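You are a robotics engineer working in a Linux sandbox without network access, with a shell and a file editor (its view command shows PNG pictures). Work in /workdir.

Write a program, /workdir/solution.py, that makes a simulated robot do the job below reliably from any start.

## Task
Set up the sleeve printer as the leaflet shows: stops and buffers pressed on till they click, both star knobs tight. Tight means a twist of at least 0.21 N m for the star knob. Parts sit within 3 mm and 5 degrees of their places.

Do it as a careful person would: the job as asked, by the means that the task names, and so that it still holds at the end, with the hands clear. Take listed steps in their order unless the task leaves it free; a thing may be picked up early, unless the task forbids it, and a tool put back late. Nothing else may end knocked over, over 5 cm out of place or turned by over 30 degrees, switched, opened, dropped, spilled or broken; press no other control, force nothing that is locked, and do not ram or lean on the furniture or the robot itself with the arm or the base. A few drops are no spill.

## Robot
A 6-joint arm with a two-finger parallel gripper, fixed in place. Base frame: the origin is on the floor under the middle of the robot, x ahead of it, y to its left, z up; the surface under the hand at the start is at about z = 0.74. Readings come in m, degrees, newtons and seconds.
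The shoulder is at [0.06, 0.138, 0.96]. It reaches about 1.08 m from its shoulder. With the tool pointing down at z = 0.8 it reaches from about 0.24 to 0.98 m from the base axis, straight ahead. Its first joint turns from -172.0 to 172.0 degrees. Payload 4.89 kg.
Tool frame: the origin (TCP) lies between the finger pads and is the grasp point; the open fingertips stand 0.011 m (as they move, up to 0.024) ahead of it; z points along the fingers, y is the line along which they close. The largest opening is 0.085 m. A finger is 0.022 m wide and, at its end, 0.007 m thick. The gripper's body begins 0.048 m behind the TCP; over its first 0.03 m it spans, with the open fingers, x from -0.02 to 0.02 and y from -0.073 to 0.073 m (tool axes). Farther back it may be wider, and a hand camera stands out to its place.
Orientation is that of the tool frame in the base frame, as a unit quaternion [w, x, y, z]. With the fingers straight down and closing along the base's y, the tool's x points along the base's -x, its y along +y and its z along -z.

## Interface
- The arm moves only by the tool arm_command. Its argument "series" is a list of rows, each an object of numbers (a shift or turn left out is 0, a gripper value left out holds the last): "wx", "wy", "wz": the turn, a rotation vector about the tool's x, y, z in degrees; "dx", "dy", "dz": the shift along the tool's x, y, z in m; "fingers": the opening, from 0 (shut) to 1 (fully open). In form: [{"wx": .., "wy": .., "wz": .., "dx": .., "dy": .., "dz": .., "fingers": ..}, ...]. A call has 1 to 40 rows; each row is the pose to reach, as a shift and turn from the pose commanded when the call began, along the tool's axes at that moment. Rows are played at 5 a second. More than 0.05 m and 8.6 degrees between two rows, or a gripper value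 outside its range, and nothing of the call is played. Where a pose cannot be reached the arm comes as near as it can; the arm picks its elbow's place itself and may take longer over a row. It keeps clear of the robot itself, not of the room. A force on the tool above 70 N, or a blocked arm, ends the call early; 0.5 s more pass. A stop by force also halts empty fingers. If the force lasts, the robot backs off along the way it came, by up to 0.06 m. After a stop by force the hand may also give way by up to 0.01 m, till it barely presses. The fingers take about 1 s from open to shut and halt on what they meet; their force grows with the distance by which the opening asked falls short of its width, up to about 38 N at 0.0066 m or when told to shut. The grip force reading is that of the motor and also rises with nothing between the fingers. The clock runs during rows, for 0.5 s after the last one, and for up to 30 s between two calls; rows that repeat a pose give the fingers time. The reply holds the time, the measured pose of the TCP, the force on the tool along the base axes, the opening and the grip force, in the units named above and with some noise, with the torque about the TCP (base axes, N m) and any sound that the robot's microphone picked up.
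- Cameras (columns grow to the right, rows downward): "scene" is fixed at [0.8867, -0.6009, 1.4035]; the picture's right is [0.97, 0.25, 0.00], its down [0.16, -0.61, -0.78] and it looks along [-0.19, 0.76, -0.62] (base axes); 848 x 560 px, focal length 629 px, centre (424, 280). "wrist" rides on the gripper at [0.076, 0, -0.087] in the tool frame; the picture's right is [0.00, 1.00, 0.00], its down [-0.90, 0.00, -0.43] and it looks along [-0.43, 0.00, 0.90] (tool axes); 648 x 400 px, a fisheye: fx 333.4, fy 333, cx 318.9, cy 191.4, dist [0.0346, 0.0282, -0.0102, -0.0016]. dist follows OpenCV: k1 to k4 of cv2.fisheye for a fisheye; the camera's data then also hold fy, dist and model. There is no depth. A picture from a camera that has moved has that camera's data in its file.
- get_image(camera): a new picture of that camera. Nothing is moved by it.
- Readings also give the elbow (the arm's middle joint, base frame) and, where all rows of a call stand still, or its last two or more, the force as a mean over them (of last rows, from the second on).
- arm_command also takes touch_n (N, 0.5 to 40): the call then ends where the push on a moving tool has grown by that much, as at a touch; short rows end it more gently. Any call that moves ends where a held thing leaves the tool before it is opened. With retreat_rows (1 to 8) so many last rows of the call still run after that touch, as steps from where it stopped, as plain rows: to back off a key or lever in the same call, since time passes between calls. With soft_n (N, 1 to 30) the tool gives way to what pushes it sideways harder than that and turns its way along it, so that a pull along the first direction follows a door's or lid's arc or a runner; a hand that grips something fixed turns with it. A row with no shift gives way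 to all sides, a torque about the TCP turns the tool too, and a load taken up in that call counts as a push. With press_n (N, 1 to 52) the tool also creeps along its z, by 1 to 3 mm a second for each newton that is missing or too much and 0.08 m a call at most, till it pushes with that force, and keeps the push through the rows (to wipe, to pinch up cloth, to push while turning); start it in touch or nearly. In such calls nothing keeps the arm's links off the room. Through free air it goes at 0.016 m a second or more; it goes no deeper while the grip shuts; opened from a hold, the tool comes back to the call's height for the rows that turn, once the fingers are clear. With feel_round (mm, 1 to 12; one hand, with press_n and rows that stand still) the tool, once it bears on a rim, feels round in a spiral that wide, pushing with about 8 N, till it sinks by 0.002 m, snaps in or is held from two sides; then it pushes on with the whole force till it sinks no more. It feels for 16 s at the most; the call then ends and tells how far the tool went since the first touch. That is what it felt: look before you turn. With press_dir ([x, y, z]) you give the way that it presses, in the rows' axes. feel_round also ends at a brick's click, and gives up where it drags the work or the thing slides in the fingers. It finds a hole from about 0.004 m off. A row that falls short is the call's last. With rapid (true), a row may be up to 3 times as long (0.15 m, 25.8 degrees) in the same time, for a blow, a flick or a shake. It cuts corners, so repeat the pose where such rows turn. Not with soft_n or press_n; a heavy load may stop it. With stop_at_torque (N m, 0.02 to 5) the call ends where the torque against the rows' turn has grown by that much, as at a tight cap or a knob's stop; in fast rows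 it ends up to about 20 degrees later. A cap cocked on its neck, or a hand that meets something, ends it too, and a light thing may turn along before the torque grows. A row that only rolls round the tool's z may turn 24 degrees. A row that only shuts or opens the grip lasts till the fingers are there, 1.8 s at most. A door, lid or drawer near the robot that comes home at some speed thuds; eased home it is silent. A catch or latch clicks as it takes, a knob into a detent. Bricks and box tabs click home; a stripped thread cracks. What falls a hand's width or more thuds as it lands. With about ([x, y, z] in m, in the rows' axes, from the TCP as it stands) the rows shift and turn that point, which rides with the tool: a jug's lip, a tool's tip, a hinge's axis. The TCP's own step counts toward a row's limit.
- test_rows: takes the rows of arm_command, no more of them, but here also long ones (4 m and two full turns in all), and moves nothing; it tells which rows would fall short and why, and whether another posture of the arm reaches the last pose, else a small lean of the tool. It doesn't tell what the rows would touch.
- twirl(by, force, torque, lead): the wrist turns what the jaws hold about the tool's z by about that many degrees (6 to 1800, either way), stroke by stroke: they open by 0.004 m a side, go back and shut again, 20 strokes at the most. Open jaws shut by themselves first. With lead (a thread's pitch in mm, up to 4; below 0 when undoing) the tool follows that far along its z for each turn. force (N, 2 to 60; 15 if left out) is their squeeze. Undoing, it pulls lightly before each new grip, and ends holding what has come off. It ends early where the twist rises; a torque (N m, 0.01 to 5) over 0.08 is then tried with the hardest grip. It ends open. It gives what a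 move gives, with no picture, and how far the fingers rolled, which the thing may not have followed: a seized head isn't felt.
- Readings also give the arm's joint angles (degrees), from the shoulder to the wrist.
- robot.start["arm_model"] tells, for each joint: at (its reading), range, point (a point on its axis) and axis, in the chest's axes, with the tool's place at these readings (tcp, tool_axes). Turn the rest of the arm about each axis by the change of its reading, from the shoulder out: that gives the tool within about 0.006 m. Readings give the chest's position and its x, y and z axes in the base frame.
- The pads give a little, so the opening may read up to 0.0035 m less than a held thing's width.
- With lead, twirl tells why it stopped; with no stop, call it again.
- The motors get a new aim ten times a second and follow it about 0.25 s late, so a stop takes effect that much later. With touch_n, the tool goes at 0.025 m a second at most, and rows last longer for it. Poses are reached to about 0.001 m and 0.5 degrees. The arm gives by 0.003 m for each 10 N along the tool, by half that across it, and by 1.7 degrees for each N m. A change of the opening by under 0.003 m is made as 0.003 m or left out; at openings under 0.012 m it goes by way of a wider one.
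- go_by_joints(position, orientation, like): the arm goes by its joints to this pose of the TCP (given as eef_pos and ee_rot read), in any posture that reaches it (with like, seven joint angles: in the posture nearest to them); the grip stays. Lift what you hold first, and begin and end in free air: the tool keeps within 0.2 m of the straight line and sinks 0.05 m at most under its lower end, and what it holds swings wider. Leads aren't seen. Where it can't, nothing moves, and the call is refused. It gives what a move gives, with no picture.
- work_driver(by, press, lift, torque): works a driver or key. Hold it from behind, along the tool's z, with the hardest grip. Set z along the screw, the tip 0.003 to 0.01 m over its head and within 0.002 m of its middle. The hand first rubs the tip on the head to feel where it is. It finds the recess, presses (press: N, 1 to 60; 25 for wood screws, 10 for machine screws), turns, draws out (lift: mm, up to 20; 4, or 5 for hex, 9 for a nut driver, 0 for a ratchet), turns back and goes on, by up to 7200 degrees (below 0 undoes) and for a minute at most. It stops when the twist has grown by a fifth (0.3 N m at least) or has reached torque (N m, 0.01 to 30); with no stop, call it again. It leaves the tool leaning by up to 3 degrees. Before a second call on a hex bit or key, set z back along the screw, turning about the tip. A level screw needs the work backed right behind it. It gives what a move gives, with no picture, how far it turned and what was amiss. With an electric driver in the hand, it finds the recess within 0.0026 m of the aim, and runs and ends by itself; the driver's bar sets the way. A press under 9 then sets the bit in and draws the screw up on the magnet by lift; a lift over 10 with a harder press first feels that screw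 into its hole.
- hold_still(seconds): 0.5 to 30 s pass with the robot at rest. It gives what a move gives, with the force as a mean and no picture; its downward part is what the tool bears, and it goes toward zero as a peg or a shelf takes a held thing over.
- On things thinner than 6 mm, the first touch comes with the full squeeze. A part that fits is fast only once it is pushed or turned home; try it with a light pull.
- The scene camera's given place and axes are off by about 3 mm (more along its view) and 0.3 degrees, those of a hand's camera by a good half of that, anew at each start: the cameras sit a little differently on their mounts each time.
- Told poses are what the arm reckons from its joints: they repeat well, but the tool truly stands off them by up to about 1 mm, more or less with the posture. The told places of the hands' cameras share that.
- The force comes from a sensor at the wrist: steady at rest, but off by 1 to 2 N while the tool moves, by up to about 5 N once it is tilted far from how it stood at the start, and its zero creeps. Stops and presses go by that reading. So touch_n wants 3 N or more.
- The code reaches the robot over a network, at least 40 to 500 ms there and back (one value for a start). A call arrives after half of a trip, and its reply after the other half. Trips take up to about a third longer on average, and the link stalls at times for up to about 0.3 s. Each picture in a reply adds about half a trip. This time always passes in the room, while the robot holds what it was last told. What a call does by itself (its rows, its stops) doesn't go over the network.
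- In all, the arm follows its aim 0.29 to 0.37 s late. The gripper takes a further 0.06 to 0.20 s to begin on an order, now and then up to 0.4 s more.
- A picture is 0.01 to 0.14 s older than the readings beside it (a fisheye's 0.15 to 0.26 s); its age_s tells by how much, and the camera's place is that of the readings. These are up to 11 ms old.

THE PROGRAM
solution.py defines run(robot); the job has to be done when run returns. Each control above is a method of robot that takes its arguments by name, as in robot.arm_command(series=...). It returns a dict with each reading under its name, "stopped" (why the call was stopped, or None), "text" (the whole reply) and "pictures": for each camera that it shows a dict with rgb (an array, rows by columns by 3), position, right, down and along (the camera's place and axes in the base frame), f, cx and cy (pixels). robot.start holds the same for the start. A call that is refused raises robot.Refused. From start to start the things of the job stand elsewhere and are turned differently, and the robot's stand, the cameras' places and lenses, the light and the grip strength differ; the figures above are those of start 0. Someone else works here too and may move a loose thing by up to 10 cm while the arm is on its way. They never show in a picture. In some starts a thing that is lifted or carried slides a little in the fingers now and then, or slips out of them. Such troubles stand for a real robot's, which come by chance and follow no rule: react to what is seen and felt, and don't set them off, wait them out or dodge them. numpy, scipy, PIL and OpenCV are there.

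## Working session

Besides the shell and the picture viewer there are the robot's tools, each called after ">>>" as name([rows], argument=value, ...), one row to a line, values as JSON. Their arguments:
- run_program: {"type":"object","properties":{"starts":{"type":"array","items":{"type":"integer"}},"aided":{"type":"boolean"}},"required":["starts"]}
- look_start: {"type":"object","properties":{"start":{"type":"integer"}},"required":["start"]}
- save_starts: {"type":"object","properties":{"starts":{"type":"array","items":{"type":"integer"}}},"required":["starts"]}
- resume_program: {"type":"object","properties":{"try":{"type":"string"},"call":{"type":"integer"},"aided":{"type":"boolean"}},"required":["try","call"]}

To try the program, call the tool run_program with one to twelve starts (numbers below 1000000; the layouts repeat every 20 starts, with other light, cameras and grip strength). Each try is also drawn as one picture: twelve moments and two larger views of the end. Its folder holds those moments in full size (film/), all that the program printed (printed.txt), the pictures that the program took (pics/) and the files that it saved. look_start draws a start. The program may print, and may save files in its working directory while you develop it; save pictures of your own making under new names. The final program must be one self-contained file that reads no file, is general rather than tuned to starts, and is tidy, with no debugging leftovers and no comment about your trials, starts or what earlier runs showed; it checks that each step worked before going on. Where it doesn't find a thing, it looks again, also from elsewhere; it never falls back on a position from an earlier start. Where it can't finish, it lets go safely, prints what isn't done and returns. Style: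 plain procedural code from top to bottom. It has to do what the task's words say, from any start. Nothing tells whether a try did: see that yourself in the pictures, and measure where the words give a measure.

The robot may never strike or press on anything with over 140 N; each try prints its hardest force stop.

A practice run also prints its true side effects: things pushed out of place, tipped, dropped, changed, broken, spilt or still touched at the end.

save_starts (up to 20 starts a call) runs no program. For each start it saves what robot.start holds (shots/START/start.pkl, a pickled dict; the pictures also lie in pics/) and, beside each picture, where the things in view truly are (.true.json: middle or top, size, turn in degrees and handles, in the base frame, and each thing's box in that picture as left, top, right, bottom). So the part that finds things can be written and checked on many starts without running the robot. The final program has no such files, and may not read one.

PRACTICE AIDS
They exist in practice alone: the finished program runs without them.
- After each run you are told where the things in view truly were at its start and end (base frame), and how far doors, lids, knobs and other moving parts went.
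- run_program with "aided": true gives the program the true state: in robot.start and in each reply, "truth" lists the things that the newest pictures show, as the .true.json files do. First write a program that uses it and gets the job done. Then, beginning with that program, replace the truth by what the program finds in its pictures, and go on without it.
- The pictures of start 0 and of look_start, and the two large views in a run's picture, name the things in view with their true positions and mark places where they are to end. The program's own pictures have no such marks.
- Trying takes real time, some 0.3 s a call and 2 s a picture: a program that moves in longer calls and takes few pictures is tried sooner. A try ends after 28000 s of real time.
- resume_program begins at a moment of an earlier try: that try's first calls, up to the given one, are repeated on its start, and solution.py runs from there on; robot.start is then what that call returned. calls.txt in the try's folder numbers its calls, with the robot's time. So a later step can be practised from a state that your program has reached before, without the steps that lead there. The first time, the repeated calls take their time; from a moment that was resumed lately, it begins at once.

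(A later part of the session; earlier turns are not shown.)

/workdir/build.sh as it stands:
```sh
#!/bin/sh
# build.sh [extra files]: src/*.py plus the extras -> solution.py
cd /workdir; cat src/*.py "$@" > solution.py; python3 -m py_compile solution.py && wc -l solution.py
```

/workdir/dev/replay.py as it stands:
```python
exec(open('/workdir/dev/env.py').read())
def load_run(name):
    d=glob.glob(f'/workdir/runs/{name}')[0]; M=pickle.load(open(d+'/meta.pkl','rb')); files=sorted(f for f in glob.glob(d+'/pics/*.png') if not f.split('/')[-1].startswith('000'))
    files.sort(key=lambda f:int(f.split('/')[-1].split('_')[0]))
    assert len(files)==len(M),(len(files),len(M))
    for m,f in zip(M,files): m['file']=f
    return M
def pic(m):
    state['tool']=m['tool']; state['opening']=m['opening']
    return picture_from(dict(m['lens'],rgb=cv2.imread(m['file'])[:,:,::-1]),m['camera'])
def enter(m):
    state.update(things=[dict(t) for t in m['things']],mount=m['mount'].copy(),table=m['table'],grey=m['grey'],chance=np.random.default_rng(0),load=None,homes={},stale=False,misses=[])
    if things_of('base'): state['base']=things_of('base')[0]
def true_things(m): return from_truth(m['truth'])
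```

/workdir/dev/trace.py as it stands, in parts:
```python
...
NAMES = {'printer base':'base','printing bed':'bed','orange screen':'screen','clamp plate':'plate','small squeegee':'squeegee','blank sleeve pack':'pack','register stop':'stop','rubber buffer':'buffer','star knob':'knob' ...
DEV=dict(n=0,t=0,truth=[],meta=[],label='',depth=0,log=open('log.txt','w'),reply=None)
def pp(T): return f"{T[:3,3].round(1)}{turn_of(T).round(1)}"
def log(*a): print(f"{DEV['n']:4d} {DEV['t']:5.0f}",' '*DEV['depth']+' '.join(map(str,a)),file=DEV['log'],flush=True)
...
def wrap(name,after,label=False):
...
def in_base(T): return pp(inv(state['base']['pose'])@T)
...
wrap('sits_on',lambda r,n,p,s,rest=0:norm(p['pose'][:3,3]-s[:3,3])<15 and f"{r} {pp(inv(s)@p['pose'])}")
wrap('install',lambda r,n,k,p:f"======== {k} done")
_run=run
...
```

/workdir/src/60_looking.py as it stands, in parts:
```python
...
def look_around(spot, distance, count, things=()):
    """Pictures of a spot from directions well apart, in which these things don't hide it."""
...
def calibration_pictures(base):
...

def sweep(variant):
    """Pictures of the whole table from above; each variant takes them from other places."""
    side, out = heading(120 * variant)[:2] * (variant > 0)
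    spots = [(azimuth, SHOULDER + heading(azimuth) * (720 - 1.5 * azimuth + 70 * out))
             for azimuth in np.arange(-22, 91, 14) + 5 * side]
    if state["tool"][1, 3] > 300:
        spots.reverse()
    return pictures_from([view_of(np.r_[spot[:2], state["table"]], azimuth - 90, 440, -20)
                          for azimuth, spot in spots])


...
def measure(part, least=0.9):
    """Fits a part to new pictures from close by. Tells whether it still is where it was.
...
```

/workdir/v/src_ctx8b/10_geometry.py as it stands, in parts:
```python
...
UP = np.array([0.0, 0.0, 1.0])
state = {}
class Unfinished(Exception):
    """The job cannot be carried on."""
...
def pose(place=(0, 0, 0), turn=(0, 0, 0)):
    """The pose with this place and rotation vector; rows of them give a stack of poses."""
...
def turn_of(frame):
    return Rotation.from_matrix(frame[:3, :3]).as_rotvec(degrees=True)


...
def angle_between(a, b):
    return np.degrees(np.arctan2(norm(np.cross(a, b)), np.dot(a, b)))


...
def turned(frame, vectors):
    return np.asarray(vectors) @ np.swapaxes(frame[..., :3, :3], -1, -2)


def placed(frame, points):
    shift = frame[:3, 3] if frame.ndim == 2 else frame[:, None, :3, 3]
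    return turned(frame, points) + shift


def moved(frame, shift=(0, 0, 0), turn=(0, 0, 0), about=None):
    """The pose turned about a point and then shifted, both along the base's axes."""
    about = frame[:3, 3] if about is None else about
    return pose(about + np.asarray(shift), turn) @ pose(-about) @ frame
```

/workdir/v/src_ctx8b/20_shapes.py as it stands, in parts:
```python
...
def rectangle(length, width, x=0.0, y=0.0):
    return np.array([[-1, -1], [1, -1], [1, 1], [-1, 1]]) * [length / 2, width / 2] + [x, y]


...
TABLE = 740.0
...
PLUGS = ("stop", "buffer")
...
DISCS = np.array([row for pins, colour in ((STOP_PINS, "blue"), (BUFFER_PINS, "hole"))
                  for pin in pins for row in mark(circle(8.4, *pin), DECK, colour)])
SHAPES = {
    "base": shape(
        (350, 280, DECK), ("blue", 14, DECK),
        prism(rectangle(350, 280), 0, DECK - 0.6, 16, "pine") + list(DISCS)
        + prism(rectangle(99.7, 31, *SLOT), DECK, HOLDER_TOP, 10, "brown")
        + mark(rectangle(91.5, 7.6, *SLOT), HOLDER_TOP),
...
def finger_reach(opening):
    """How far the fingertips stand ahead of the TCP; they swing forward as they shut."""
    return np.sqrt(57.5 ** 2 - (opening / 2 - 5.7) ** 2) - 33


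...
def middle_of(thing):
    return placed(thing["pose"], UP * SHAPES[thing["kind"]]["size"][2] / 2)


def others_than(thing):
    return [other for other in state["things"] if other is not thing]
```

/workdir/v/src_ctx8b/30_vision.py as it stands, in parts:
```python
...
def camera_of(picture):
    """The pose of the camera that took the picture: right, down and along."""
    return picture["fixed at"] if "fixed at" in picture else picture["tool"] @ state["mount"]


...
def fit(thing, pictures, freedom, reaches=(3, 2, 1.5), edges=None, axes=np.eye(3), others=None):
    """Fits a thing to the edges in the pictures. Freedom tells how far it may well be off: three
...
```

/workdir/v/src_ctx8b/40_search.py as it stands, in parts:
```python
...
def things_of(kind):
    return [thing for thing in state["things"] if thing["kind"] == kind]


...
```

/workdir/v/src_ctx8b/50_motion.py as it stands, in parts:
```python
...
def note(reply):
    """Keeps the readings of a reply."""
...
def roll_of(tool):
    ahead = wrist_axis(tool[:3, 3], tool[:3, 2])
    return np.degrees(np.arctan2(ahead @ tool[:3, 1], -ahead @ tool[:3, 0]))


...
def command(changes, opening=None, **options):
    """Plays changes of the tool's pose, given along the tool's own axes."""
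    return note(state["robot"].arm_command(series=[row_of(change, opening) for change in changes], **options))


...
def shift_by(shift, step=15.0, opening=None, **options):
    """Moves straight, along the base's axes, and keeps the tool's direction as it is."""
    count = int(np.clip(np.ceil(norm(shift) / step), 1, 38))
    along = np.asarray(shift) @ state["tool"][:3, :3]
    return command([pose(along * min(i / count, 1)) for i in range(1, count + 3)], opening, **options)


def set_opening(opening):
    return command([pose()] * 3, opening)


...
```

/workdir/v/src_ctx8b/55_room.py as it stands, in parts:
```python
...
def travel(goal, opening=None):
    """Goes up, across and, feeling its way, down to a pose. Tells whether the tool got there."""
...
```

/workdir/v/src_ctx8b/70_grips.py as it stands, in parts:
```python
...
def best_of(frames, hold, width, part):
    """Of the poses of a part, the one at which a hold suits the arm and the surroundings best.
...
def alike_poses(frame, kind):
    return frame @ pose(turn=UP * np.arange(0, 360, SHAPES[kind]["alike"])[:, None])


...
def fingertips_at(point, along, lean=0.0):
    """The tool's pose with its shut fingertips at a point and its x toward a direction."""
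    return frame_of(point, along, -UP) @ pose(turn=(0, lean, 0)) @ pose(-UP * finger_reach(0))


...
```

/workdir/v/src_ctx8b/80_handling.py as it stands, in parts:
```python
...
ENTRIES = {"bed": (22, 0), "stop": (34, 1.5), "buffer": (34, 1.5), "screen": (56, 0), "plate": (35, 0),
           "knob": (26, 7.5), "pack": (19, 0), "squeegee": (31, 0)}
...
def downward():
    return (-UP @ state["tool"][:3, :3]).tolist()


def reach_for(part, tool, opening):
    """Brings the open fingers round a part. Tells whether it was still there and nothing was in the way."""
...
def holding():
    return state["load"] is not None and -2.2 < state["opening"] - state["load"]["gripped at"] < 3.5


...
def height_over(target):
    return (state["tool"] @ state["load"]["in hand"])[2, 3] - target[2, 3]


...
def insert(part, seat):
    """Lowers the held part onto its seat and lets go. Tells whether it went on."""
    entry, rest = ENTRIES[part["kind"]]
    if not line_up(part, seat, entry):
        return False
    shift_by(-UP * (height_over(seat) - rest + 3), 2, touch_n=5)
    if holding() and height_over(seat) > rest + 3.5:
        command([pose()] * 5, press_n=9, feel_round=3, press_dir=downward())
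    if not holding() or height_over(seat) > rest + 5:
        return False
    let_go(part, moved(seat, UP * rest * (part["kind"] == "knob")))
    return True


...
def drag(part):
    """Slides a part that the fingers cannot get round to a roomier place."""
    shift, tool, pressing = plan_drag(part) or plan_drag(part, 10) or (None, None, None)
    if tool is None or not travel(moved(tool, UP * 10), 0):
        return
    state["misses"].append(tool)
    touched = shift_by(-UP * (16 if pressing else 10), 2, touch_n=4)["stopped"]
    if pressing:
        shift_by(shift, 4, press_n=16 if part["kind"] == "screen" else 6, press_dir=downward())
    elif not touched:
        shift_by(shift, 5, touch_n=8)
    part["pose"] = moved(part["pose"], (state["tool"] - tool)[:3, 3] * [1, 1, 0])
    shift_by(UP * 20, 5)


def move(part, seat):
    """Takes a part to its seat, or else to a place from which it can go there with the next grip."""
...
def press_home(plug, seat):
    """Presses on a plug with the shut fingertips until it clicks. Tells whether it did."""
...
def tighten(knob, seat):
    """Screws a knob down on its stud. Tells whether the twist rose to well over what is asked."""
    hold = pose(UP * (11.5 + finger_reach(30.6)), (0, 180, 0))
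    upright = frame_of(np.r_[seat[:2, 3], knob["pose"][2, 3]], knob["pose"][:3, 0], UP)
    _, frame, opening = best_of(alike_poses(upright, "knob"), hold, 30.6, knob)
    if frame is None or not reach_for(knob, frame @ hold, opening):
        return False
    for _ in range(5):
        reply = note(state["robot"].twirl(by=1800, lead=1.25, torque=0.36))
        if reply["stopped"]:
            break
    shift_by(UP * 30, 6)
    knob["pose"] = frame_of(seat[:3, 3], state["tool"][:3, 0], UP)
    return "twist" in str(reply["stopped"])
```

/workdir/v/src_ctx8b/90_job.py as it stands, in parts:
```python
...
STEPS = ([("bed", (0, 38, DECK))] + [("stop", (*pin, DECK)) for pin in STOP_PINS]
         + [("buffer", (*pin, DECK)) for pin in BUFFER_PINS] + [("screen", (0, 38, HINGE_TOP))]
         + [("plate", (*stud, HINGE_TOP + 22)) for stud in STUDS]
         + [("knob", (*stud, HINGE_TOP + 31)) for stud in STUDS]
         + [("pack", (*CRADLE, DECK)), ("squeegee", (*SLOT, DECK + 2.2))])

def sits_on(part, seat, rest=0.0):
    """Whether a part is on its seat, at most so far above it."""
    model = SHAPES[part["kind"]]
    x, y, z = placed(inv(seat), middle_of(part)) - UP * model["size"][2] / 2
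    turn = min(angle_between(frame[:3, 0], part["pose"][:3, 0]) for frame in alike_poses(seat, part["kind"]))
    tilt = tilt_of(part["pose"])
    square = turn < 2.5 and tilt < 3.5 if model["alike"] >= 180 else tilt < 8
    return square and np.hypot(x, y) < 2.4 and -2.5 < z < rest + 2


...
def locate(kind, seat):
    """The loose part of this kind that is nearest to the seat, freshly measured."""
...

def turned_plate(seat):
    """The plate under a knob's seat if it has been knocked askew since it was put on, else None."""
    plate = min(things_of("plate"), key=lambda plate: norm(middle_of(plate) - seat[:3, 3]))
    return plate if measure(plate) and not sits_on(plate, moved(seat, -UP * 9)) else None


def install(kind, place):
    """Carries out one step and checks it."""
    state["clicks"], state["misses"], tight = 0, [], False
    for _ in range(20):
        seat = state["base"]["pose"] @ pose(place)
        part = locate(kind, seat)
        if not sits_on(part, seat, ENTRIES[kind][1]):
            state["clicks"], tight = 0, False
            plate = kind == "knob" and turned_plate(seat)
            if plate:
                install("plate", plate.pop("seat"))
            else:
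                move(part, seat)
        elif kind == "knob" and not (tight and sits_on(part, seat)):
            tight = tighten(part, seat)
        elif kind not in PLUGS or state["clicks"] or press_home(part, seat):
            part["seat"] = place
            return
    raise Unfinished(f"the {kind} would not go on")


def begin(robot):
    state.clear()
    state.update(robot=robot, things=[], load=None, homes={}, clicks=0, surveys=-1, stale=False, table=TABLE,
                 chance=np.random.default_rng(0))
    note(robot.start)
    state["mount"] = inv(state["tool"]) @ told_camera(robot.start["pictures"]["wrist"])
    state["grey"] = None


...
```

```bash
cd /workdir && cat > dev/t38.py <<'E'
exec(open('/workdir/dev/replay.py').read())
np.set_printoptions(suppress=True,precision=2,linewidth=200)
E_=SHAPES['base']['edges']
nodisc=np.array([e for e in E_ if not any(np.allclose(e,d) for d in DISCS)])
for name in sys.argv[1:]:
    M=load_run(name)
    k=[i for i,m in enumerate(M) if m['label'].startswith('find_base') and m['camera']=='wrist'][-8:]
    after=next(m for m in M if m['label'].startswith('measure'))
    enter(after); P=[pic(M[i]) for i in k]; b=state['base']
    out=[]
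    for ed in (E_,nodisc):
        f=fit(b,P,(5,5,0,0,0,2),(8,4,2,1.5),ed); d=inv(b['pose'])@f['pose']; out.append(f"{d[:2,3]} {turn_of(d)[2]:.2f} sh {f['share']:.2f}")
    print(name,'calib views: all',out[0],'| no discs',out[1],flush=True)
    groups=[];i=0
    while i<len(M):
        if M[i]['label'].startswith('measure') and i+2<len(M) and M[i+2]['label']==M[i]['label']:
            groups.append(M[i:i+3]); i+=3
        else: i+=1
    row=[]
    for g in groups:
        enter(g[0]); b=state['base']; P=[pic(m) for m in g]
        cam=camera_of(P[0]); 
        c=np.mean([camera_of(p)[:3,3]+camera_of(p)[:3,2]*230 for p in P],axis=0)
        if np.any(np.abs(placed(inv(b['pose']),c)[:2])>[175,140]): continue
        f=fit(b,P,(5,5,0,0,0,2),(8,4,2,1.5)); d=inv(b['pose'])@f['pose']
        row.append(f"{g[0]['label'][8:12]}:{d[0,3]:.1f},{d[1,3]:.1f},{turn_of(d)[2]:.2f}/{f['share']:.2f}")
    print('   ',' '.join(row[:22]),flush=True)
E
(python3 dev/t38.py 038_start457 038_start319 038_start495 038_start480 038_start542 > /tmp/a.txt 2>&1 &  python3 dev/t38.py 038_start416 038_start454 038_start492 038_start537 029_start309 > /tmp/b.txt 2>&1; wait); cat /tmp/a.txt /tmp/b.txt
```

```text
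038_start457 calib views: all [0.03 0.  ] -0.01 sh 0.93 | no discs [0.13 0.02] -0.04 sh 0.89
    bed:-0.3,-1.1,0.27/0.90 stop:-0.2,-1.6,0.19/0.89 stop:-0.1,-1.5,0.25/0.87 stop:-0.3,-1.4,0.31/0.86 stop:-0.3,-1.6,0.19/0.90 stop:-0.2,-1.3,0.25/0.85 buff:-0.3,-1.5,0.31/0.86 buff:-0.4,-1.8,0.31/0.82 buff:-0.4,-1.7,0.26/0.80 buff:-0.5,-1.3,0.29/0.80 scre:-0.3,-1.2,0.23/0.79 plat:-0.4,-1.6,0.33/0.75 plat:-0.6,-1.3,0.35/0.80 plat:-0.3,-1.5,0.36/0.77 knob:-0.8,-1.3,0.37/0.66 plat:-0.9,-1.9,0.38/0.70 plat:-1.2,-1.9,0.66/0.65 knob:-0.7,-1.8,0.39/0.74 plat:-1.0,-1.9,0.63/0.69 knob:-0.9,-2.1,0.49/0.76 plat:-0.6,-2.6,0.70/0.72 knob:-0.9,-1.8,0.48/0.73
038_start319 calib views: all [ 0.02 -0.02] -0.03 sh 0.93 | no discs [0.17 0.13] -0.10 sh 0.88
    bed:-0.1,-0.2,-0.06/0.90 stop:0.3,-0.4,-0.06/0.90 stop:0.3,-0.1,-0.11/0.84 stop:0.2,-0.1,-0.01/0.80 buff:0.4,-0.1,0.05/0.79 buff:-0.2,-0.2,0.05/0.74 scre:0.4,-0.0,-0.09/0.80 plat:0.1,0.1,0.16/0.64 plat:0.2,-0.5,0.04/0.75 plat:0.3,-0.1,0.22/0.68 knob:0.4,-0.1,0.15/0.77 knob:0.2,-0.6,0.09/0.81 plat:-0.1,-0.6,0.02/0.76 knob:-0.0,-0.1,0.03/0.78 knob:-0.0,-0.5,0.14/0.74 pack:0.1,0.4,0.01/0.85 sque:0.3,0.3,-0.11/0.78
038_start495 calib views: all [-0.05  0.05] -0.02 sh 0.91 | no discs [-0.05  0.13] -0.06 sh 0.85
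    bed:-0.0,-0.0,0.01/0.89 stop:-0.0,-0.1,0.07/0.88 stop:0.1,-0.1,0.05/0.93 stop:0.1,-0.1,0.01/0.90 buff:0.3,0.0,0.08/0.86 buff:-0.0,-0.1,0.05/0.83 scre:-0.3,-0.0,0.01/0.79 plat:0.3,-0.3,0.14/0.81 plat:-0.3,-0.5,0.02/0.78 plat:0.2,-0.3,0.12/0.79 knob:0.3,-0.6,0.11/0.83 knob:0.2,-0.8,0.06/0.84 plat:-0.2,-0.4,0.00/0.77 knob:-0.3,-0.5,0.11/0.81 knob:-0.2,-0.4,0.12/0.74 pack:0.2,-0.0,0.03/0.78 sque:-0.8,0.1,0.20/0.79
038_start480 calib views: all [0.01 0.01] -0.01 sh 0.92 | no discs [0.12 0.12] -0.05 sh 0.87
    bed:-0.0,0.0,-0.06/0.91 stop:-0.1,-0.3,-0.06/0.87 stop:0.1,0.1,-0.01/0.85 stop:0.1,-0.0,-0.04/0.84 buff:-0.0,0.3,-0.00/0.80 buff:0.3,0.3,0.02/0.76 scre:0.2,0.5,-0.19/0.82 plat:0.1,-0.2,0.06/0.76 plat:0.2,-0.0,0.21/0.60 plat:-0.1,0.0,0.12/0.73 plat:0.2,0.1,0.13/0.72 knob:0.2,0.4,0.16/0.75 knob:0.1,0.3,0.09/0.79 plat:-0.1,0.1,0.09/0.76 knob:0.5,-0.4,0.05/0.77 knob:-0.1,-0.1,0.13/0.74 pack:0.4,0.2,-0.00/0.82 sque:-0.1,0.0,-0.04/0.75
038_start542 calib views: all [-0.01  0.06] -0.00 sh 0.93 | no discs [0.02 0.28] -0.09 sh 0.88
    bed:-0.2,-0.2,-0.07/0.90 stop:0.3,-0.3,-0.06/0.88 stop:0.2,-0.2,-0.10/0.88 stop:-0.1,-0.1,-0.04/0.82 buff:0.3,-0.3,-0.05/0.85 buff:-0.0,0.0,0.02/0.80 scre:0.2,0.4,-0.23/0.73 plat:0.2,-0.4,0.04/0.74 plat:-0.2,-0.2,0.06/0.75 plat:-0.0,-0.4,0.06/0.68 knob:-0.0,-0.7,0.08/0.78 knob:-0.1,-0.4,0.04/0.77 plat:-0.7,-0.0,0.05/0.73 knob:-0.4,-0.5,0.10/0.76 knob:-0.4,-0.2,0.08/0.83 pack:0.1,-0.1,-0.08/0.81 sque:-0.1,0.1,-0.08/0.74
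038_start416 calib views: all [0.   0.03] -0.01 sh 0.95 | no discs [0.01 0.09] -0.04 sh 0.93
    bed:0.1,0.1,-0.08/0.93 stop:0.1,-0.0,-0.08/0.85 stop:-0.1,0.2,-0.03/0.87 stop:-0.0,0.2,-0.03/0.90 buff:0.2,-0.0,-0.01/0.88 buff:0.0,-0.1,0.00/0.80 scre:0.6,0.5,-0.18/0.84 plat:0.1,-0.2,0.02/0.78 plat:-0.6,-0.2,0.04/0.80 plat:-0.2,-0.6,0.03/0.80 knob:-0.4,-0.2,0.17/0.77 knob:0.0,-0.4,0.06/0.78 plat:-0.7,0.0,0.10/0.78 knob:-0.5,-0.8,0.17/0.81 knob:-0.3,-0.6,0.03/0.86 pack:0.2,-0.1,-0.00/0.85 sque:-0.2,0.1,-0.04/0.81
038_start454 calib views: all [-0.02  0.01] -0.03 sh 0.91 | no discs [0.06 0.28] -0.16 sh 0.88
    bed:0.1,-0.1,-0.08/0.86 stop:0.1,-0.2,-0.04/0.77 stop:0.1,-0.0,-0.03/0.85 stop:0.0,-0.1,-0.06/0.89 stop:0.1,0.0,-0.12/0.85 stop:0.0,0.2,-0.10/0.87 buff:0.3,0.0,-0.04/0.77 buff:-0.0,0.2,-0.06/0.76 scre:0.4,0.3,-0.22/0.73 plat:0.3,-0.3,0.01/0.77 plat:0.0,-0.3,0.11/0.74 plat:0.4,-0.5,-0.06/0.77 knob:0.4,0.1,0.12/0.77 knob:0.3,-0.2,-0.08/0.77 plat:-0.0,-0.4,0.10/0.82 knob:-0.1,-0.6,0.11/0.78 knob:-0.1,-0.6,0.08/0.83 pack:-0.3,0.1,-0.02/0.83 sque:-0.3,0.2,0.01/0.84
038_start492 calib views: all [0.03 0.07] 0.02 sh 0.89 | no discs [0.09 0.43] -0.09 sh 0.83
    bed:0.0,0.2,0.06/0.93 stop:-0.0,0.0,0.11/0.85 stop:0.3,0.0,0.00/0.86 stop:0.1,0.4,-0.05/0.86 buff:0.6,-0.2,-0.01/0.85 buff:-0.1,0.2,0.09/0.80 scre:-0.2,0.9,0.05/0.80 plat:-0.1,0.1,0.07/0.73 plat:-0.2,0.7,0.08/0.72 plat:-0.3,0.2,0.00/0.76 knob:0.1,-0.0,0.00/0.77 knob:0.3,-0.2,-0.04/0.70 plat:-0.3,0.3,0.03/0.75 knob:-0.0,-0.0,-0.03/0.74 knob:0.1,-0.1,-0.01/0.76 pack:0.3,-0.3,-0.11/0.71 sque:0.4,0.0,-0.12/0.71
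038_start537 calib views: all [0.03 0.02] -0.03 sh 0.92 | no discs [0.16 0.1 ] -0.08 sh 0.86
    bed:0.2,0.0,-0.05/0.92 stop:0.1,-0.1,-0.05/0.87 stop:0.1,-0.0,-0.06/0.89 stop:0.3,-0.0,-0.05/0.87 buff:-0.2,0.0,-0.06/0.81 buff:0.0,0.3,0.14/0.79 buff:-0.3,-0.2,0.04/0.79 scre:0.0,0.2,-0.17/0.78 plat:0.3,-0.3,0.06/0.77 plat:-0.2,-0.1,0.02/0.79 plat:0.3,-0.4,0.06/0.78 knob:0.2,-0.3,0.05/0.73 knob:0.1,-0.4,0.02/0.79 plat:-0.4,-0.4,0.01/0.76 knob:-0.2,-0.5,0.07/0.82 knob:-0.1,-0.3,0.05/0.82 pack:0.0,0.1,-0.08/0.85 sque:0.1,0.2,-0.11/0.79
029_start309 calib views: all [-0.    0.02] -0.01 sh 0.94 | no discs [0.06 0.18] -0.08 sh 0.91
    bed:0.1,0.1,-0.04/0.89 stop:-0.1,0.0,0.01/0.84 stop:0.1,-0.1,-0.08/0.84 stop:-0.1,0.1,-0.01/0.87 buff:0.2,-0.0,-0.03/0.87 buff:0.2,-0.0,0.00/0.79 buff:0.1,0.2,-0.05/0.74 scre:0.2,0.5,-0.03/0.79 plat:0.0,-0.2,0.04/0.66 plat:-0.3,-0.3,0.11/0.76 plat:-0.2,-0.5,0.07/0.73 knob:-0.0,-0.1,0.15/0.73 knob:-0.3,-0.3,0.12/0.75 plat:-0.5,-0.1,0.14/0.73 knob:-0.3,-0.0,0.14/0.78 knob:-0.4,-0.3,0.16/0.80 pack:0.5,-0.3,-0.07/0.82 sque:-0.0,0.1,-0.02/0.80
```

```bash
cd /workdir && grep -E "plate|knob|twirl|tighten|sits_on" runs/038_start495/log.txt | awk '$1>=420' | sed -E 's/ +/ /g' | cut -c1-200 | head -60
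```

```text
 421 1086 slide plate True [-0. 0. -0.2] -0.0 
 433 1117 refitted plate views 3 ok True sup 1.54 share 0.80 n 214 col 0.59 moved 0.5 
 433 1117 measure plate True [507.8 248.7 813.2] tilt 0.0 
 433 1117 sits_on True [ 0.4 -0. 0.2][ -0.1 -0.2 179.7] 
 433 1117 install ======== plate done 
 446 1145 refitted plate views 3 ok True sup 1.78 share 0.90 n 243 col 0.77 moved 0.3 
 446 1145 measure plate True [864.9 15.3 750.3] tilt 0.0 
 462 1182 slide plate True [-0. -0. 0.2] 0.0 
 475 1214 refitted plate views 3 ok True sup 1.42 share 0.82 n 214 col 0.42 moved 0.6 
 475 1214 measure plate True [636.1 374.2 813.3] tilt 0.0 
 475 1214 sits_on True [-0.1 -0.4 0.5][ 0.1 -0.1 -0.3] 
 475 1214 install ======== plate done 
 483 1234 refitted knob views 3 ok True sup 1.66 share 0.90 n 170 col 0.76 moved 0.4 
 483 1234 measure knob True [775.6 -6. 757.7] tilt 0.0 
 491 1254 refitted plate views 3 ok True sup 1.48 share 0.79 n 214 col 0.55 moved 0.1 
 491 1254 measure plate True [507.8 248.6 813.2] tilt 0.0 
 491 1254 sits_on True [ 0.4 -0.1 0.2][ -0.1 -0.2 179.8] 
 504 1288 slide knob True [ 0. 0. -0.2] -0.0 
 515 1316 refitted knob views 3 ok True sup 1.53 share 0.83 n 167 col 0.77 moved 0.6 
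 515 1316 measure knob True [507.6 248.1 837.6] tilt 1.0 
 515 1316 sits_on True [ 0. -0.1 8.1][ 1.1 -0.1 -60.1] 
 520 1397 > twirl {'by': 1800, 'lead': 1.25, 'torque': 0.36} z 0.858 F [-0.6, 0.1, -1.2] T [0.0, -0.09, 0.02] w 0.0436 fingers rolled: 1020.0 | strokes: 7
 521 1462 > twirl {'by': 1800, 'lead': 1.25, 'torque': 0.36} z 0.8562 F [0.5, 0.5, -1.1] T [-0.08, 0.08, 0.02] w 0.0428 fingers rolled: 900.0 | strokes: 6
 522 1499 > twirl {'by': 1800, 'lead': 1.25, 'torque': 0.36} z 0.8568 F [0.3, 1.0, -1.3] T [-0.16, 0.01, 0.01] w 0.0428 fingers rolled: 252.0 | strokes: 4 | stopped: the twist at the wrist rose to the
 523 1502 tighten True 
 532 1524 refitted knob views 3 ok True sup 1.63 share 0.85 n 156 col 0.75 moved 0.7 
 532 1524 measure knob True [507.6 248.1 830.2] tilt 0.0 
 532 1524 sits_on True [-0.2 -0.3 0.7][ -0. -0.2 159.7] 
 532 1524 sits_on True [-0.2 -0.3 0.7][ -0. -0.2 159.7] 
 532 1524 install ======== knob done 
 544 1552 refitted knob views 3 ok True sup 1.31 share 0.81 n 182 col 0.64 moved 0.2 
 544 1552 measure knob True [1006.2 2.5 758. ] tilt 0.0 
 554 1578 refitted plate views 3 ok True sup 1.34 share 0.79 n 214 col 0.32 moved 0.8 
 554 1578 measure plate True [636.3 374.4 814. ] tilt 0.0 
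 554 1578 sits_on True [ 0.2 -0.5 1.2][ 0.1 -0.1 -0.3] 
 567 1612 slide knob True [ 0. -0. 0.1] -0.0 
 579 1641 refitted knob views 3 ok True sup 1.57 share 0.86 n 167 col 0.78 moved 0.7 
 579 1641 measure knob True [635.8 374.5 837.5] tilt 1.1 
 579 1641 sits_on True [0.1 0.1 8.2][ 0.8 -0.9 -0.1] 
 585 1723 > twirl {'by': 1800, 'lead': 1.25, 'torque': 0.36} z 0.8583 F [-0.1, 0.0, -1.8] T [0.0, 0.0, 0.01] w 0.0436 fingers rolled: 1070.0 | strokes: 7
 586 1788 > twirl {'by': 1800, 'lead': 1.25, 'torque': 0.36} z 0.8559 F [-0.1, -0.2, -1.5] T [0.02, 0.01, -0.01] w 0.0436 fingers rolled: 900.0 | strokes: 6
 587 1848 > twirl {'by': 1800, 'lead': 1.25, 'torque': 0.36} z 0.856 F [0.2, 0.1, -1.5] T [0.0, 0.03, 0.01] w 0.0428 fingers rolled: 227.0 | strokes: 5 | stopped: the twist at the wrist rose to the to
 588 1850 tighten True 
 596 1868 refitted knob views 3 ok True sup 1.69 share 0.85 n 161 col 0.77 moved 0.7 
 596 1868 measure knob True [635.7 374.5 830. ] tilt 0.0 
 596 1868 sits_on True [-0.2 0. 0.6][ 0.1 0.1 -97.6] 
 596 1868 sits_on True [-0.2 0. 0.6][ 0.1 0.1 -97.6] 
 596 1868 install ======== knob done 
 632 1956 sits_on True [ 0.4 0.1 -0.8][-0.4 0. -0.3] 
 665 2038 sits_on True [0. 0.5 0.1][ 0.8 -0.2 0. ] 
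```

```bash
cd /workdir && awk '$1>=915 && $1<=1062' runs/038_start517/log.txt | grep -v "other" | sed -E 's/ +/ /g' | cut -c1-210
```

```text
 921 2512 refitted pack views 3 ok True sup 1.65 share 0.89 n 322 col 0.53 moved 0.8 
 921 2512 measure pack True [ 756.7 -179.7 756. ] tilt 0.8 
 921 2512 plan_move tip [0. 0. 3.] w 44 open 56 lean 1/0 roll -69/41 to [-52. -94. 27.4] 
 930 2537 pick True w 44.0 F [-0.1, 0.8, -1.3] off [-0.6 0. 0.2][0. 0. 0.] first 0.87 
 932 2543 > arm_command {} z 0.8421 F [0.0, 0.7, -0.2] T [-0.08, 0.02, -0.03] w 0.0409 stopped in row 16: the held thing left the tool; the commanded pose is now the measured one
 932 2543 travel FAILED goal [359.6 115.6 811.3][ 68.9 166.2 0.2] at [605.4 -66.7 842.1][ -9.5 179.4 -1.4] 
 932 2543 insert False [302.9 45.4 49.6][-0.9 -0.6 51.1] 
 935 2552 let_go at [-0.2 -0.1 -1.2][ 0.2 -0.2 -0.2] F [0.5, 0.8, 0.8]
 937 2556 put_down done 
 946 2578 refitted pack views 3 ok False sup 0.59 share 0.48 n 256 col 0.24 moved 13.4 
 946 2578 measure pack False [360. 115.3 777. ] tilt 0.2 STALE 
 954 2598 refitted pack views 3 ok False sup 0.05 share 0.32 n 266 col 0.02 moved 14.1 
 954 2598 measure pack False [ 756.7 -179.7 756. ] tilt 0.8 STALE 
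 987 2668 survey missing [] (6s)
 995 2688 refitted pack views 3 ok False sup 0.61 share 0.51 n 255 col 0.25 moved 14.8 
 995 2688 measure pack False [360. 115.3 777. ] tilt 0.2 
1003 2707 refitted pack views 3 ok True sup 1.55 share 0.84 n 348 col 0.46 moved 0.4 
1003 2707 measure pack True [636.2 -87.5 756.3] tilt 0.2 
1003 2707 plan_move tip [16.3 0. 3. ] w 44 open 56 lean 0/0 roll -38/39 to [-52. -94. 27.4] 
1010 2727 pick True w 44.0 F [0.0, 0.3, -1.5] off [ 0.5 -0. 0.1][-0. 0.2 0. ] first 0.88 
1016 2740 SLIDE pack True [-0.4 -0. 5. ] -2.9 
1018 2742 slide pack True [-0.1 -0. 0. ] -0.1 
1019 2746 > arm_command {'touch_n': 5} z 0.7965 F [0.2, -0.1, 1.3] T [0.06, 0.1, 0.02] w 0.044 stopped in row 12: the force on the tool changed by as much as was asked; the commanded pose now lies on the row's 
1019 2746 let_go at [0.1 0.4 0.1][-0.2 -0. -0. ] F [0.2, -0.1, 1.3]
1021 2750 insert True 
1031 2774 refitted pack views 3 ok True sup 1.68 share 0.92 n 307 col 0.54 moved 0.5 
1031 2774 measure pack True [360.4 115.3 777.3] tilt 0.2 
1031 2774 sits_on True [0.3 0.3 0.3][-0.3 -0.1 0.1] 
1031 2774 install ======== pack done (12s)
1039 2794 refitted squeegee views 3 ok True sup 1.73 share 0.75 n 210 col 0.74 moved 0.9 
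1039 2794 measure squeegee True [756.6 21. 787.5] tilt 0.2 
1039 2794 plan_move tip [ 0. 0. 49.] w 17 open 29 lean 0/0 roll 37/26 to [120. -94. 29.6] 
1046 2810 pick True w 16.7 F [-0.5, 0.1, -1.3] off [ 0.6 -0. -0.3][-0. -0. -0.] first 0.60 
1049 2817 > arm_command {'touch_n': 7} z 0.8959 F [0.4, 0.2, 0.7] T [-0.01, -0.03, 0.01] w 0.017 stopped in row 3: the force on the tool changed by as much as was asked; the commanded pose now lies on the row's
1049 2817 travel FAILED goal [481.9 -7. 873.4][ 68.9 166.2 0.2] at [482.5 -7.7 895.9][ 68.2 166.5 0.5] 
1049 2817 insert False [ 0.9 0.3 53.5][0.2 0. 0.5] 
1051 2823 > arm_command {'touch_n': 7} z 0.8569 F [-0.4, -0.5, 1.0] T [-0.06, 0.06, -0.04] w 0.017 stopped in row 4: the force on the tool changed by as much as was asked; the commanded pose now lies on the row
1051 2823 travel FAILED goal [757. 20.5 852.7][ -70.7 -165.5 -0.3] at [757.1 19.9 856.9][ 70.9 165.3 0. ] 
1051 2823 let_go at [ 0.7 -0.4 3. ][-0.1 -0.2 -0.2] F [-0.4, -0.5, 1.0]
1053 2826 put_down done 
1062 2847 refitted squeegee views 3 ok False sup 0.63 share 0.47 n 173 col 0.00 moved 17.0 
1062 2847 measure squeegee False [481.5 -6.5 808.2] tilt 0.2 
```

```bash
cd /workdir && cat > dev/t39.py <<'E'
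exec(open('/workdir/dev/replay.py').read())
np.set_printoptions(suppress=True,precision=1,linewidth=200)
for name in sys.argv[1:]:
    M=load_run(name)
    groups=[];i=0
    while i<len(M):
        if M[i]['label'] in('measure knob','measure plate') and i+2<len(M) and M[i+2]['label']==M[i]['label']:
            groups.append(M[i:i+3]); i+=3
        else: i+=1
    row=[]
    for g in groups:
        enter(g[0]); b=state['base']; P=[pic(m) for m in g]
        c=np.mean([camera_of(p)[:3,3]+camera_of(p)[:3,2]*228 for p in P],axis=0)
        for pl in things_of('plate'):
            if 'seat' in pl and norm((middle_of(pl)-c)[:2])<30:
                f=fit(pl,P,(1,1,0.5,0,0,6),(6,4,2,1.5)); d=inv(b['pose'])@f['pose']
                row.append(f"{g[0]['n']}{g[0]['label'][8:9]}[{'L' if d[0,3]<0 else 'R'}]:{(turn_of(d)[2]+90)%180-90:.1f}/{f['share']:.2f}")
    print(name,' '.join(row[:12]),flush=True)
E
(python3 dev/t39.py 038_start495 038_start319 038_start480 038_start542 038_start451 038_start517 029_start160 029_start312 029_start315 029_start317 029_start318 > /tmp/a.txt 2>&1 &  python3 dev/t39.py 038_start416 038_start454 038_start492 038_start537 038_start528 029_start309 029_start319 029_start329 029_start333 029_start336 029_start348 029_start354 > /tmp/b.txt 2>&1; wait); cat /tmp/a.txt /tmp/b.txt
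```

```text
038_start495 485p[L]:-0.0/0.76 509k[L]:0.2/0.82 526k[L]:0.4/0.82 548p[R]:-0.3/0.79 573k[R]:0.6/0.78 590k[R]:4.3/0.75
038_start319 494p[L]:-0.6/0.83 523k[L]:-0.9/0.80 540k[L]:-0.6/0.70 563p[R]:-0.8/0.77 591k[R]:-1.1/0.79 608k[R]:-0.9/0.78
038_start480 558p[L]:-0.3/0.78 582k[L]:-0.1/0.72 599k[L]:-0.9/0.72 621p[R]:0.1/0.85 646k[R]:-0.2/0.74 663k[R]:0.0/0.74
038_start542 484p[L]:-0.7/0.63 514k[L]:-0.5/0.69 531k[L]:-1.1/0.74 553p[R]:0.0/0.73 584k[R]:0.5/0.61 601k[R]:-0.6/0.70
038_start451 641p[L]:-0.0/0.79 668k[L]:0.0/0.73 690p[L]:0.3/0.79 723k[L]:0.7/0.80 740k[L]:-0.2/0.81 756p[R]:-0.2/0.83 797p[R]:-0.0/0.77 823k[R]:-0.8/0.77 841k[R]:-1.0/0.83
038_start517 598p[L]:-0.3/0.72 627k[L]:0.3/0.70 643k[L]:-0.0/0.72 665p[R]:-0.7/0.73 686k[R]:-0.0/0.77 741k[R]:-0.1/0.79 763p[R]:-0.3/0.73 785k[R]:0.0/0.80 836k[R]:-0.3/0.71 858p[R]:-0.2/0.69 889k[R]:-1.0/0.74 907k[R]:-0.5/0.68
029_start160 546p[L]:-0.1/0.73 572k[L]:0.4/0.80 589k[L]:-0.2/0.65 611p[R]:-0.3/0.85 641k[R]:-0.0/0.82 658k[R]:-0.6/0.78
029_start312 618p[L]:-0.1/0.85 648k[L]:-0.1/0.76 664k[L]:-0.4/0.79 686p[R]:0.3/0.71 716k[R]:-0.4/0.70 733k[R]:-0.1/0.69
029_start315 490p[L]:-0.4/0.83 515k[L]:0.2/0.76 532k[L]:-0.3/0.71 555p[R]:0.3/0.79 587k[R]:0.7/0.78 604k[R]:0.2/0.79
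029_start317 568p[L]:0.4/0.78 594k[L]:0.8/0.77 612k[L]:0.4/0.83 634p[R]:0.1/0.83 665k[R]:-0.6/0.75 682k[R]:0.2/0.82
029_start318 578p[L]:-0.1/0.78 608k[L]:-0.1/0.73 625k[L]:-0.4/0.74 647p[R]:-0.3/0.67 672k[R]:0.1/0.71 691k[R]:-1.1/0.74
038_start416 482p[L]:0.2/0.79 515k[L]:0.1/0.83 532k[L]:-0.3/0.84 554p[R]:0.1/0.86 591k[R]:-0.2/0.81 608k[R]:-0.2/0.85
038_start454 544p[L]:-0.0/0.80 570k[L]:-0.1/0.84 586k[L]:0.3/0.75 603p[R]:-0.3/0.86 627k[R]:-0.3/0.77 644k[R]:-0.6/0.84
038_start492 470p[L]:0.1/0.77 501k[L]:0.4/0.80 519k[L]:-0.2/0.77 541p[R]:-0.3/0.73 567k[R]:-0.3/0.69 584k[R]:-0.2/0.76
038_start537 563p[L]:-0.1/0.79 590k[L]:0.2/0.82 608k[L]:0.3/0.82 630p[R]:0.1/0.75 656k[R]:-0.7/0.73 673k[R]:-0.5/0.75
038_start528 707p[L]:0.2/0.80 732k[L]:0.0/0.77 752k[L]:0.5/0.79 774p[R]:0.1/0.79 803k[R]:-0.1/0.76 820k[R]:-0.3/0.76
029_start309 560p[L]:0.1/0.81 584k[L]:0.1/0.87 601k[L]:0.3/0.84 622p[R]:-0.5/0.77 647k[R]:-0.5/0.79 665k[R]:-0.6/0.79
029_start319 638p[L]:-0.3/0.81 669k[L]:-0.0/0.69 762k[L]:-0.1/0.45 785p[L]:0.1/0.49 813k[L]:-0.3/0.48 835p[L]:-0.3/0.48 869k[L]:-0.8/0.51 891p[L]:0.3/0.50 925k[L]:-0.4/0.49 947p[L]:-0.5/0.50 975k[L]:-0.2/0.48 997p[L]:-0.7/0.48
029_start329 588p[L]:-0.1/0.80 617k[L]:-0.3/0.73 635k[L]:-0.3/0.76 657p[R]:-0.6/0.82 684k[R]:-0.4/0.76 701k[R]:-1.6/0.80
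029_start333 480p[L]:0.2/0.79 507k[L]:0.1/0.84 523k[L]:0.2/0.84 545p[R]:-0.5/0.77 577k[R]:-0.5/0.85 595k[R]:-0.6/0.83
029_start336 487p[L]:0.7/0.73 501k[L]:1.0/0.74 556k[L]:0.4/0.80 578p[L]:1.0/0.71 606k[L]:0.9/0.77 622k[L]:0.1/0.72 644p[R]:-0.0/0.80 669k[R]:-0.1/0.83 687k[R]:0.3/0.78
029_start348 524p[L]:0.3/0.75 551k[L]:0.4/0.82 567k[L]:-0.1/0.79 589p[R]:0.2/0.77 614k[R]:1.0/0.78 631k[R]:0.0/0.74
029_start354 481p[L]:-0.0/0.88 505k[L]:0.3/0.76 522k[L]:0.1/0.77 544p[R]:0.1/0.77 570k[R]:-0.6/0.76 587k[R]:-0.7/0.77
```

```bash
cd /workdir && cp -r src v/src_ctx9a && python3 - <<'E'
import re
p='src/80_handling.py'; s=open(p).read()
s=s.replace('''    if holding() and height_over(seat) > rest + 3.5:
        command([pose()] * 5, press_n=9, feel_round=3, press_dir=downward())
''','''    if holding() and height_over(seat) > rest + 3.5:
        command([pose()] * int(8 + (height_over(seat) - rest) / 3), press_n=9, press_dir=downward())
    if holding() and height_over(seat) > rest + 3.5:
        command([pose()] * 5, press_n=9, feel_round=3, press_dir=downward())
        state["nudged"] = True
''')
s=s.replace('''    state["misses"].append(tool)
    touched =''','''    state["misses"].append(tool)
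    state["nudged"] = True
    touched =''')
s=s.replace('''    return "twist" in str(reply["stopped"])
''','''    return "twist" in str(reply["stopped"])


def straighten(plate, seat):
    """Takes a plate under its knob by the ends and turns it square to its seat."""
    hold = pose(UP * (2.5 + finger_reach(44)), (0, 180, 0)) @ pose(turn=UP * 90)
    _, frame, opening = best_of(alike_poses(plate["pose"], "plate"), hold, 44, plate)
    if frame is not None and reach_for(plate, frame @ hold, opening):
        command([pose()] * 5, 0)
        turn = (turn_of(inv(frame) @ seat)[2] + 90) % 180 - 90
        command([pose(turn=-UP * turn * share) for share in np.minimum(np.arange(1, 15) / 12, 1)])
        set_opening(opening)
        shift_by(UP * 40, 6)
''')
open(p,'w').write(s)

p='src/60_looking.py'; s=open(p).read()
s=s.replace('''def sweep(variant):''','''def follow_base():
    """Measures the base anew. If it has been nudged, the parts that sit on it are taken along."""
    base, state["nudged"] = state["base"], False
    seen = fit(base, calibration_pictures(base), (5, 5, 0, 0, 0, 2), (16, 8, 4, 2, 1.5))
    corners = np.c_[rectangle(250, 200), np.zeros(4)]
    shifts = placed(seen["pose"], corners) - placed(base["pose"], corners)
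    if seen["share"] > 0.6 and norm(shifts, axis=1).max() > 0.8:
        change = seen["pose"] @ inv(base["pose"])
        for thing in [base] + [thing for thing in state["things"] if "seat" in thing]:
            thing["pose"] = change @ thing["pose"]


def sweep(variant):''')
open(p,'w').write(s)

p='src/90_job.py'; s=open(p).read()
s=s.replace('''def turned_plate(seat):
    """The plate under a knob's seat if it has been knocked askew since it was put on, else None."""
    plate = min(things_of("plate"), key=lambda plate: norm(middle_of(plate) - seat[:3, 3]))
    return plate if measure(plate) and not sits_on(plate, moved(seat, -UP * 9)) else None
''','''def plate_under(seat):
    return min(things_of("plate"), key=lambda plate: norm(middle_of(plate) - seat[:3, 3]))


def knocked(plate):
    """Whether a plate has come off its seat since it was put on."""
    return measure(plate) and not sits_on(plate, seat_at(plate["seat"]))


def twisted(plate):
    """Whether a plate has been turned along with its knob."""
    pictures, seat = look_around(middle_of(plate), 230, 3), seat_at(plate["seat"])
    fits = [fit({**plate, "pose": moved(seat, turn=UP * turn)}, pictures, (1, 1, 0.5, 0, 0, 6), (6, 4, 2, 1.5),
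                others=others_than(plate)) for turn in range(-80, 100, 10)]
    seen = max(fits, key=lambda one: one["share"])
    plate["pose"] = seen["pose"]
    return seen["share"] > 0.5 and 3.2 < angle_between(seen["pose"][:3, 0], seat[:3, 0]) < 176.8
''')
s=s.replace('''def sits_on(part, seat, rest=0.0):''','''def seat_at(place):
    return state["base"]["pose"] @ pose(place)


def sits_on(part, seat, rest=0.0):''')
old=s[s.index('    for _ in range(20):\n        seat = state'):s.index('    raise Unfinished(f"the {kind} would not go on")')]
s=s.replace(old,'''    for attempt in range(20):
        if state["nudged"] or attempt % 6 == 5:
            follow_base()
        seat = seat_at(place)
        part = locate(kind, seat)
        plate = plate_under(seat) if kind == "knob" else None
        if not sits_on(part, seat, ENTRIES[kind][1]):
            state["clicks"], tight = 0, False
            if plate and knocked(plate):
                install("plate", plate.pop("seat"))
            else:
                move(part, seat)
        elif plate and not (tight and sits_on(part, seat)):
            tight = tighten(part, seat)
        elif plate and twisted(plate):
            straighten(plate, seat_at(plate["seat"]))
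            tight = False
        elif kind not in PLUGS or state["clicks"] or press_home(part, seat):
            part["seat"] = place
            return
''')
s=s.replace('''    state.update(robot=robot, things=[], load=None, homes={}, clicks=0, surveys=-1, stale=False, table=TABLE,
                 chance=np.random.default_rng(0))''','''    state.update(robot=robot, things=[], load=None, homes={}, clicks=0, surveys=-1, stale=False, nudged=False,
                 table=TABLE, chance=np.random.default_rng(0))''')
open(p,'w').write(s)

p='dev/trace.py'; s=open(p).read()
s=s.replace("wrap('install',","""wrap('follow_base',lambda r,n:f"now {pp(state['base']['pose'])} {state['base']['pose'][:2,3].round(2).tolist()} {turn_of(state['base']['pose'])[2]:.2f}",True)
wrap('twisted',lambda r,n,p:f"{r} {in_base(p['pose'])}",True)
wrap('straighten',lambda r,n,p,s:'done',True)
wrap('install',""")
open(p,'w').write(s)
E
awk 'length>110{print FILENAME": "FNR}' src/*.py; cat dev/att.py | head -30; ls dev
```

```text
src/90_job.py: 63
exec(open('/workdir/dev/replay.py').read())
def attempt(part,seat,tag,short=False):
    kind=part['kind']; hist=[]; t0=time.time()
    for i in range(8):
        plan=(tilt_of(part["pose"])<25 or kind=="squeegee") and plan_move(part,alike_poses(seat,kind)); how='seat'
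        if not plan:
            for how,rests in zip(('stage','lay','flat/over'),stages_of(part)):
                plan=plan_move(part,rests)
                if plan: break
        if not plan:
            d=plan_drag(part) or plan_drag(part,10); hist.append(("drag" if short else f"{'drag' if d[2] else 'push'}{turned(inv(state['base']['pose']),d[0])[:2].round()}L{angle_between(d[1][:3,2],-UP):.0f}") if d else 'STUCK')
            if not d: break
            part['pose']=moved(part['pose'],d[0]); continue
        G=plan['hold']; lean=lambda F:angle_between((F@G)[:3,2],-UP)
        hist.append(how+('' if short else f"(w{plan['width']} {placed(G,UP*finger_reach(plan['width'])).round()} {lean(plan['source']):.0f}/{lean(plan['target']):.0f})")); part['pose']=levelled(dict(part,pose=plan['target']))
        if how=='seat': break
    print(tag,' '.join(hist),f'{time.time()-t0:.0f}s',flush=True)
aid.py
att.py
cal.py
cal003.pkl
dragtest.py
drop.py
edit.py
env.py
exp1.py
exp2.py
exp3.py
fit0.py
geo1.py
geo2.py
geo3.py
geo4.py
geo5.py
geo6.py
geo7.py
gu.sh
layouts.pkl
leaf.pkl
lg.sh
lib0.py
mklay.py
odd.sh
old_calibrate.py
ref.pkl
replay.py
show.py
survey.py
t1.py
t10.py
t11.py
t12.py
t13.py
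t14.py
t15.py
t16.py
t17.py
t18.py
t19.py
t2.py
t20.py
t21.py
t22.py
t23.py
t24.py
t25.py
t26.py
t27.py
t28.py
t29.py
t3.py
t30.py
t31.py
t32.py
t33.py
t34.py
t35.py
t36.py
t37.py
t38.py
t39.py
t4.py
t5.py
t6.py
t7.py
t8.py
t9.py
trace.py
truth.py
```

```bash
cd /workdir && python3 - <<'E'
p='src/90_job.py'; s=open(p).read()
s=s.replace('''    fits = [fit({**plate, "pose": moved(seat, turn=UP * turn)}, pictures, (1, 1, 0.5, 0, 0, 6), (6, 4, 2, 1.5),
                others=others_than(plate)) for turn in range(-80, 100, 10)]
''','''    fits = [fit({**plate, "pose": moved(seat, turn=UP * turn)}, pictures, (1, 1, 0.5, 0, 0, 6),
                (6, 4, 2, 1.5), others=others_than(plate)) for turn in range(-80, 100, 10)]
''')
open(p,'w').write(s)
E
awk 'length>110{print FILENAME": "FNR}' src/*.py
cat > dev/mkstate.py <<'E'
# mkstate.py RUN CALL -> prints python that restores the state at that picture
exec(open('/workdir/dev/replay.py').read())
M=load_run(sys.argv[1]); m=[m for m in M if m['n']<=int(sys.argv[2])][-1]
th=[{k:(v.tolist() if hasattr(v,'tolist') else v) for k,v in t.items() if k in('kind','pose','seat')} for t in m['things']]
print(f'''
def restore(robot):
    state.clear()
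    state.update(robot=robot, load=None, homes={{}}, clicks=0, surveys=0, stale=False, nudged=False, misses=[], table={float(m['table'])}, chance=np.random.default_rng(0))
    note(robot.start)
    state['things']=[dict(t,pose=np.array(t['pose'])) for t in {th}]
    state['mount']=np.array({m['mount'].tolist()}); state['grey']=np.array({m['grey'].tolist()},np.float32); state['base']=things_of('base')[0]
''')
E
python3 dev/mkstate.py 038_start495 596 > /tmp/state.py
cat > /tmp/test.py <<'E'
def _run(robot):
    restore(robot)
    def tr(name): return [(t['centre'],t['yaw']) for t in DEV['truth'] if NAMES.get(t['name'])==name]
    for place in (STEPS[10][1],STEPS[9][1]):
        seat=seat_at(place); plate=plate_under(seat); knob=min(things_of('knob'),key=lambda k:norm(middle_of(k)-seat[:3,3]))
        if place==STEPS[9][1]:
            straighten(plate,moved(seat_at(plate['seat']),turn=UP*-25))
        for i in range(3):
            t=twisted(plate); log('truth',tr('plate'),tr('knob'))
            if not t: break
            straighten(plate,seat_at(plate['seat']))
            twisted(plate); log('truth',tr('plate'),tr('knob'))
            measure(knob); tighten(knob,seat)
        knob['seat']=place
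    follow_base(); log('truth',tr('base'))
    # nudge the base
    b=state['base']['pose']; along=turned(b,[0,1,0])
    tool=fingertips_at(placed(b,[100,-140-12,10]),np.cross(along,UP))
    if abs(roll_of(tool))>100: tool=tool@pose(turn=UP*180)
    if travel(tool,0):
        shift_by(along*12,2); shift_by(-along*8,2)
    follow_base(); log('truth',tr('base'))
    for st in STEPS[11:]: install(*st)
_cmd=command
def command(changes,opening=None,**o):
    r=_cmd(changes,opening,**o)
    if DEV['label'].startswith('straighten'): log('cmd',len(changes),opening,r['force'],r['wrist_torque'],r['width'],r['stopped'])
    return r
E
./build.sh dev/trace.py /tmp/state.py /tmp/test.py
```

```text
1832 solution.py
```

>>> resume_program(try="038_start495", call=596, aided=true)

```text
start 495: the program ran to its end; ended at 2606 s after 281 calls; force stops 0; side effects: none; picture: runs/039_start495/film.png
truly, at the start (base frame, m): printer base middle [0.642, 0.24, 0.765], turned 45.0 degrees; printing bed middle [0.487, 0.458, 0.755], turned 54.0 degrees; orange screen middle [0.341, 0.584, 0.757], turned -146.0 degrees; clamp plate middle [0.869, 0.121, 0.75], turned 102.0 degrees; clamp plate middle [0.865, 0.016, 0.75], turned -45.0 degrees; small squeegee middle [0.923, 0.145, 0.788], turned -45.0 degrees; blank sleeve pack middle [0.891, -0.133, 0.756], turned -174.0 degrees; register stop middle [0.75, 0.03, 0.755], turned -36.0 degrees; register stop middle [0.781, -0.063, 0.755], turned 109.0 degrees; register stop middle [0.837, -0.011, 0.755], turned 114.0 degrees; rubber buffer middle [0.707, 0.041, 0.753], turned 54.0 degrees; rubber buffer middle [0.743, -0.042, 0.756], turned 137.0 degrees; star knob middle [1.006, 0.004, 0.758], turned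 107.0 degrees; star knob middle [0.776, -0.005, 0.758], turned -47.0 degrees
truly, at the end (base frame, m): printer base middle [0.64, 0.243, 0.765], turned 45.0 degrees; orange screen middle [0.612, 0.27, 0.798], turned 45.0 degrees; clamp plate middle [0.505, 0.25, 0.814], turned 45.0 degrees; clamp plate middle [0.632, 0.378, 0.814], turned 49.0 degrees; small squeegee middle [0.791, 0.262, 0.809], turned 45.0 degrees; blank sleeve pack middle [0.67, 0.14, 0.777], turned -135.0 degrees; register stop middle [0.513, 0.169, 0.777], turned 19.0 degrees; rubber buffer middle [0.57, 0.137, 0.777], turned 103.0 degrees; rubber buffer middle [0.745, 0.315, 0.777], turned 168.0 degrees; star knob middle [0.631, 0.378, 0.83], turned 118.0 degrees; star knob middle [0.505, 0.249, 0.83], turned -94.0 degrees; printer leaflet middle [0.903, 0.485, 0.873], turned -40.0 degrees; press parts board middle [0.877, 0.021, 0.754], turned -45.0 degrees
truly, parts that move: hinge plate turns from 0 (shut) to 100 (open) degrees: -0 at the start, -0 to -0 on the way, -0 at the end
```

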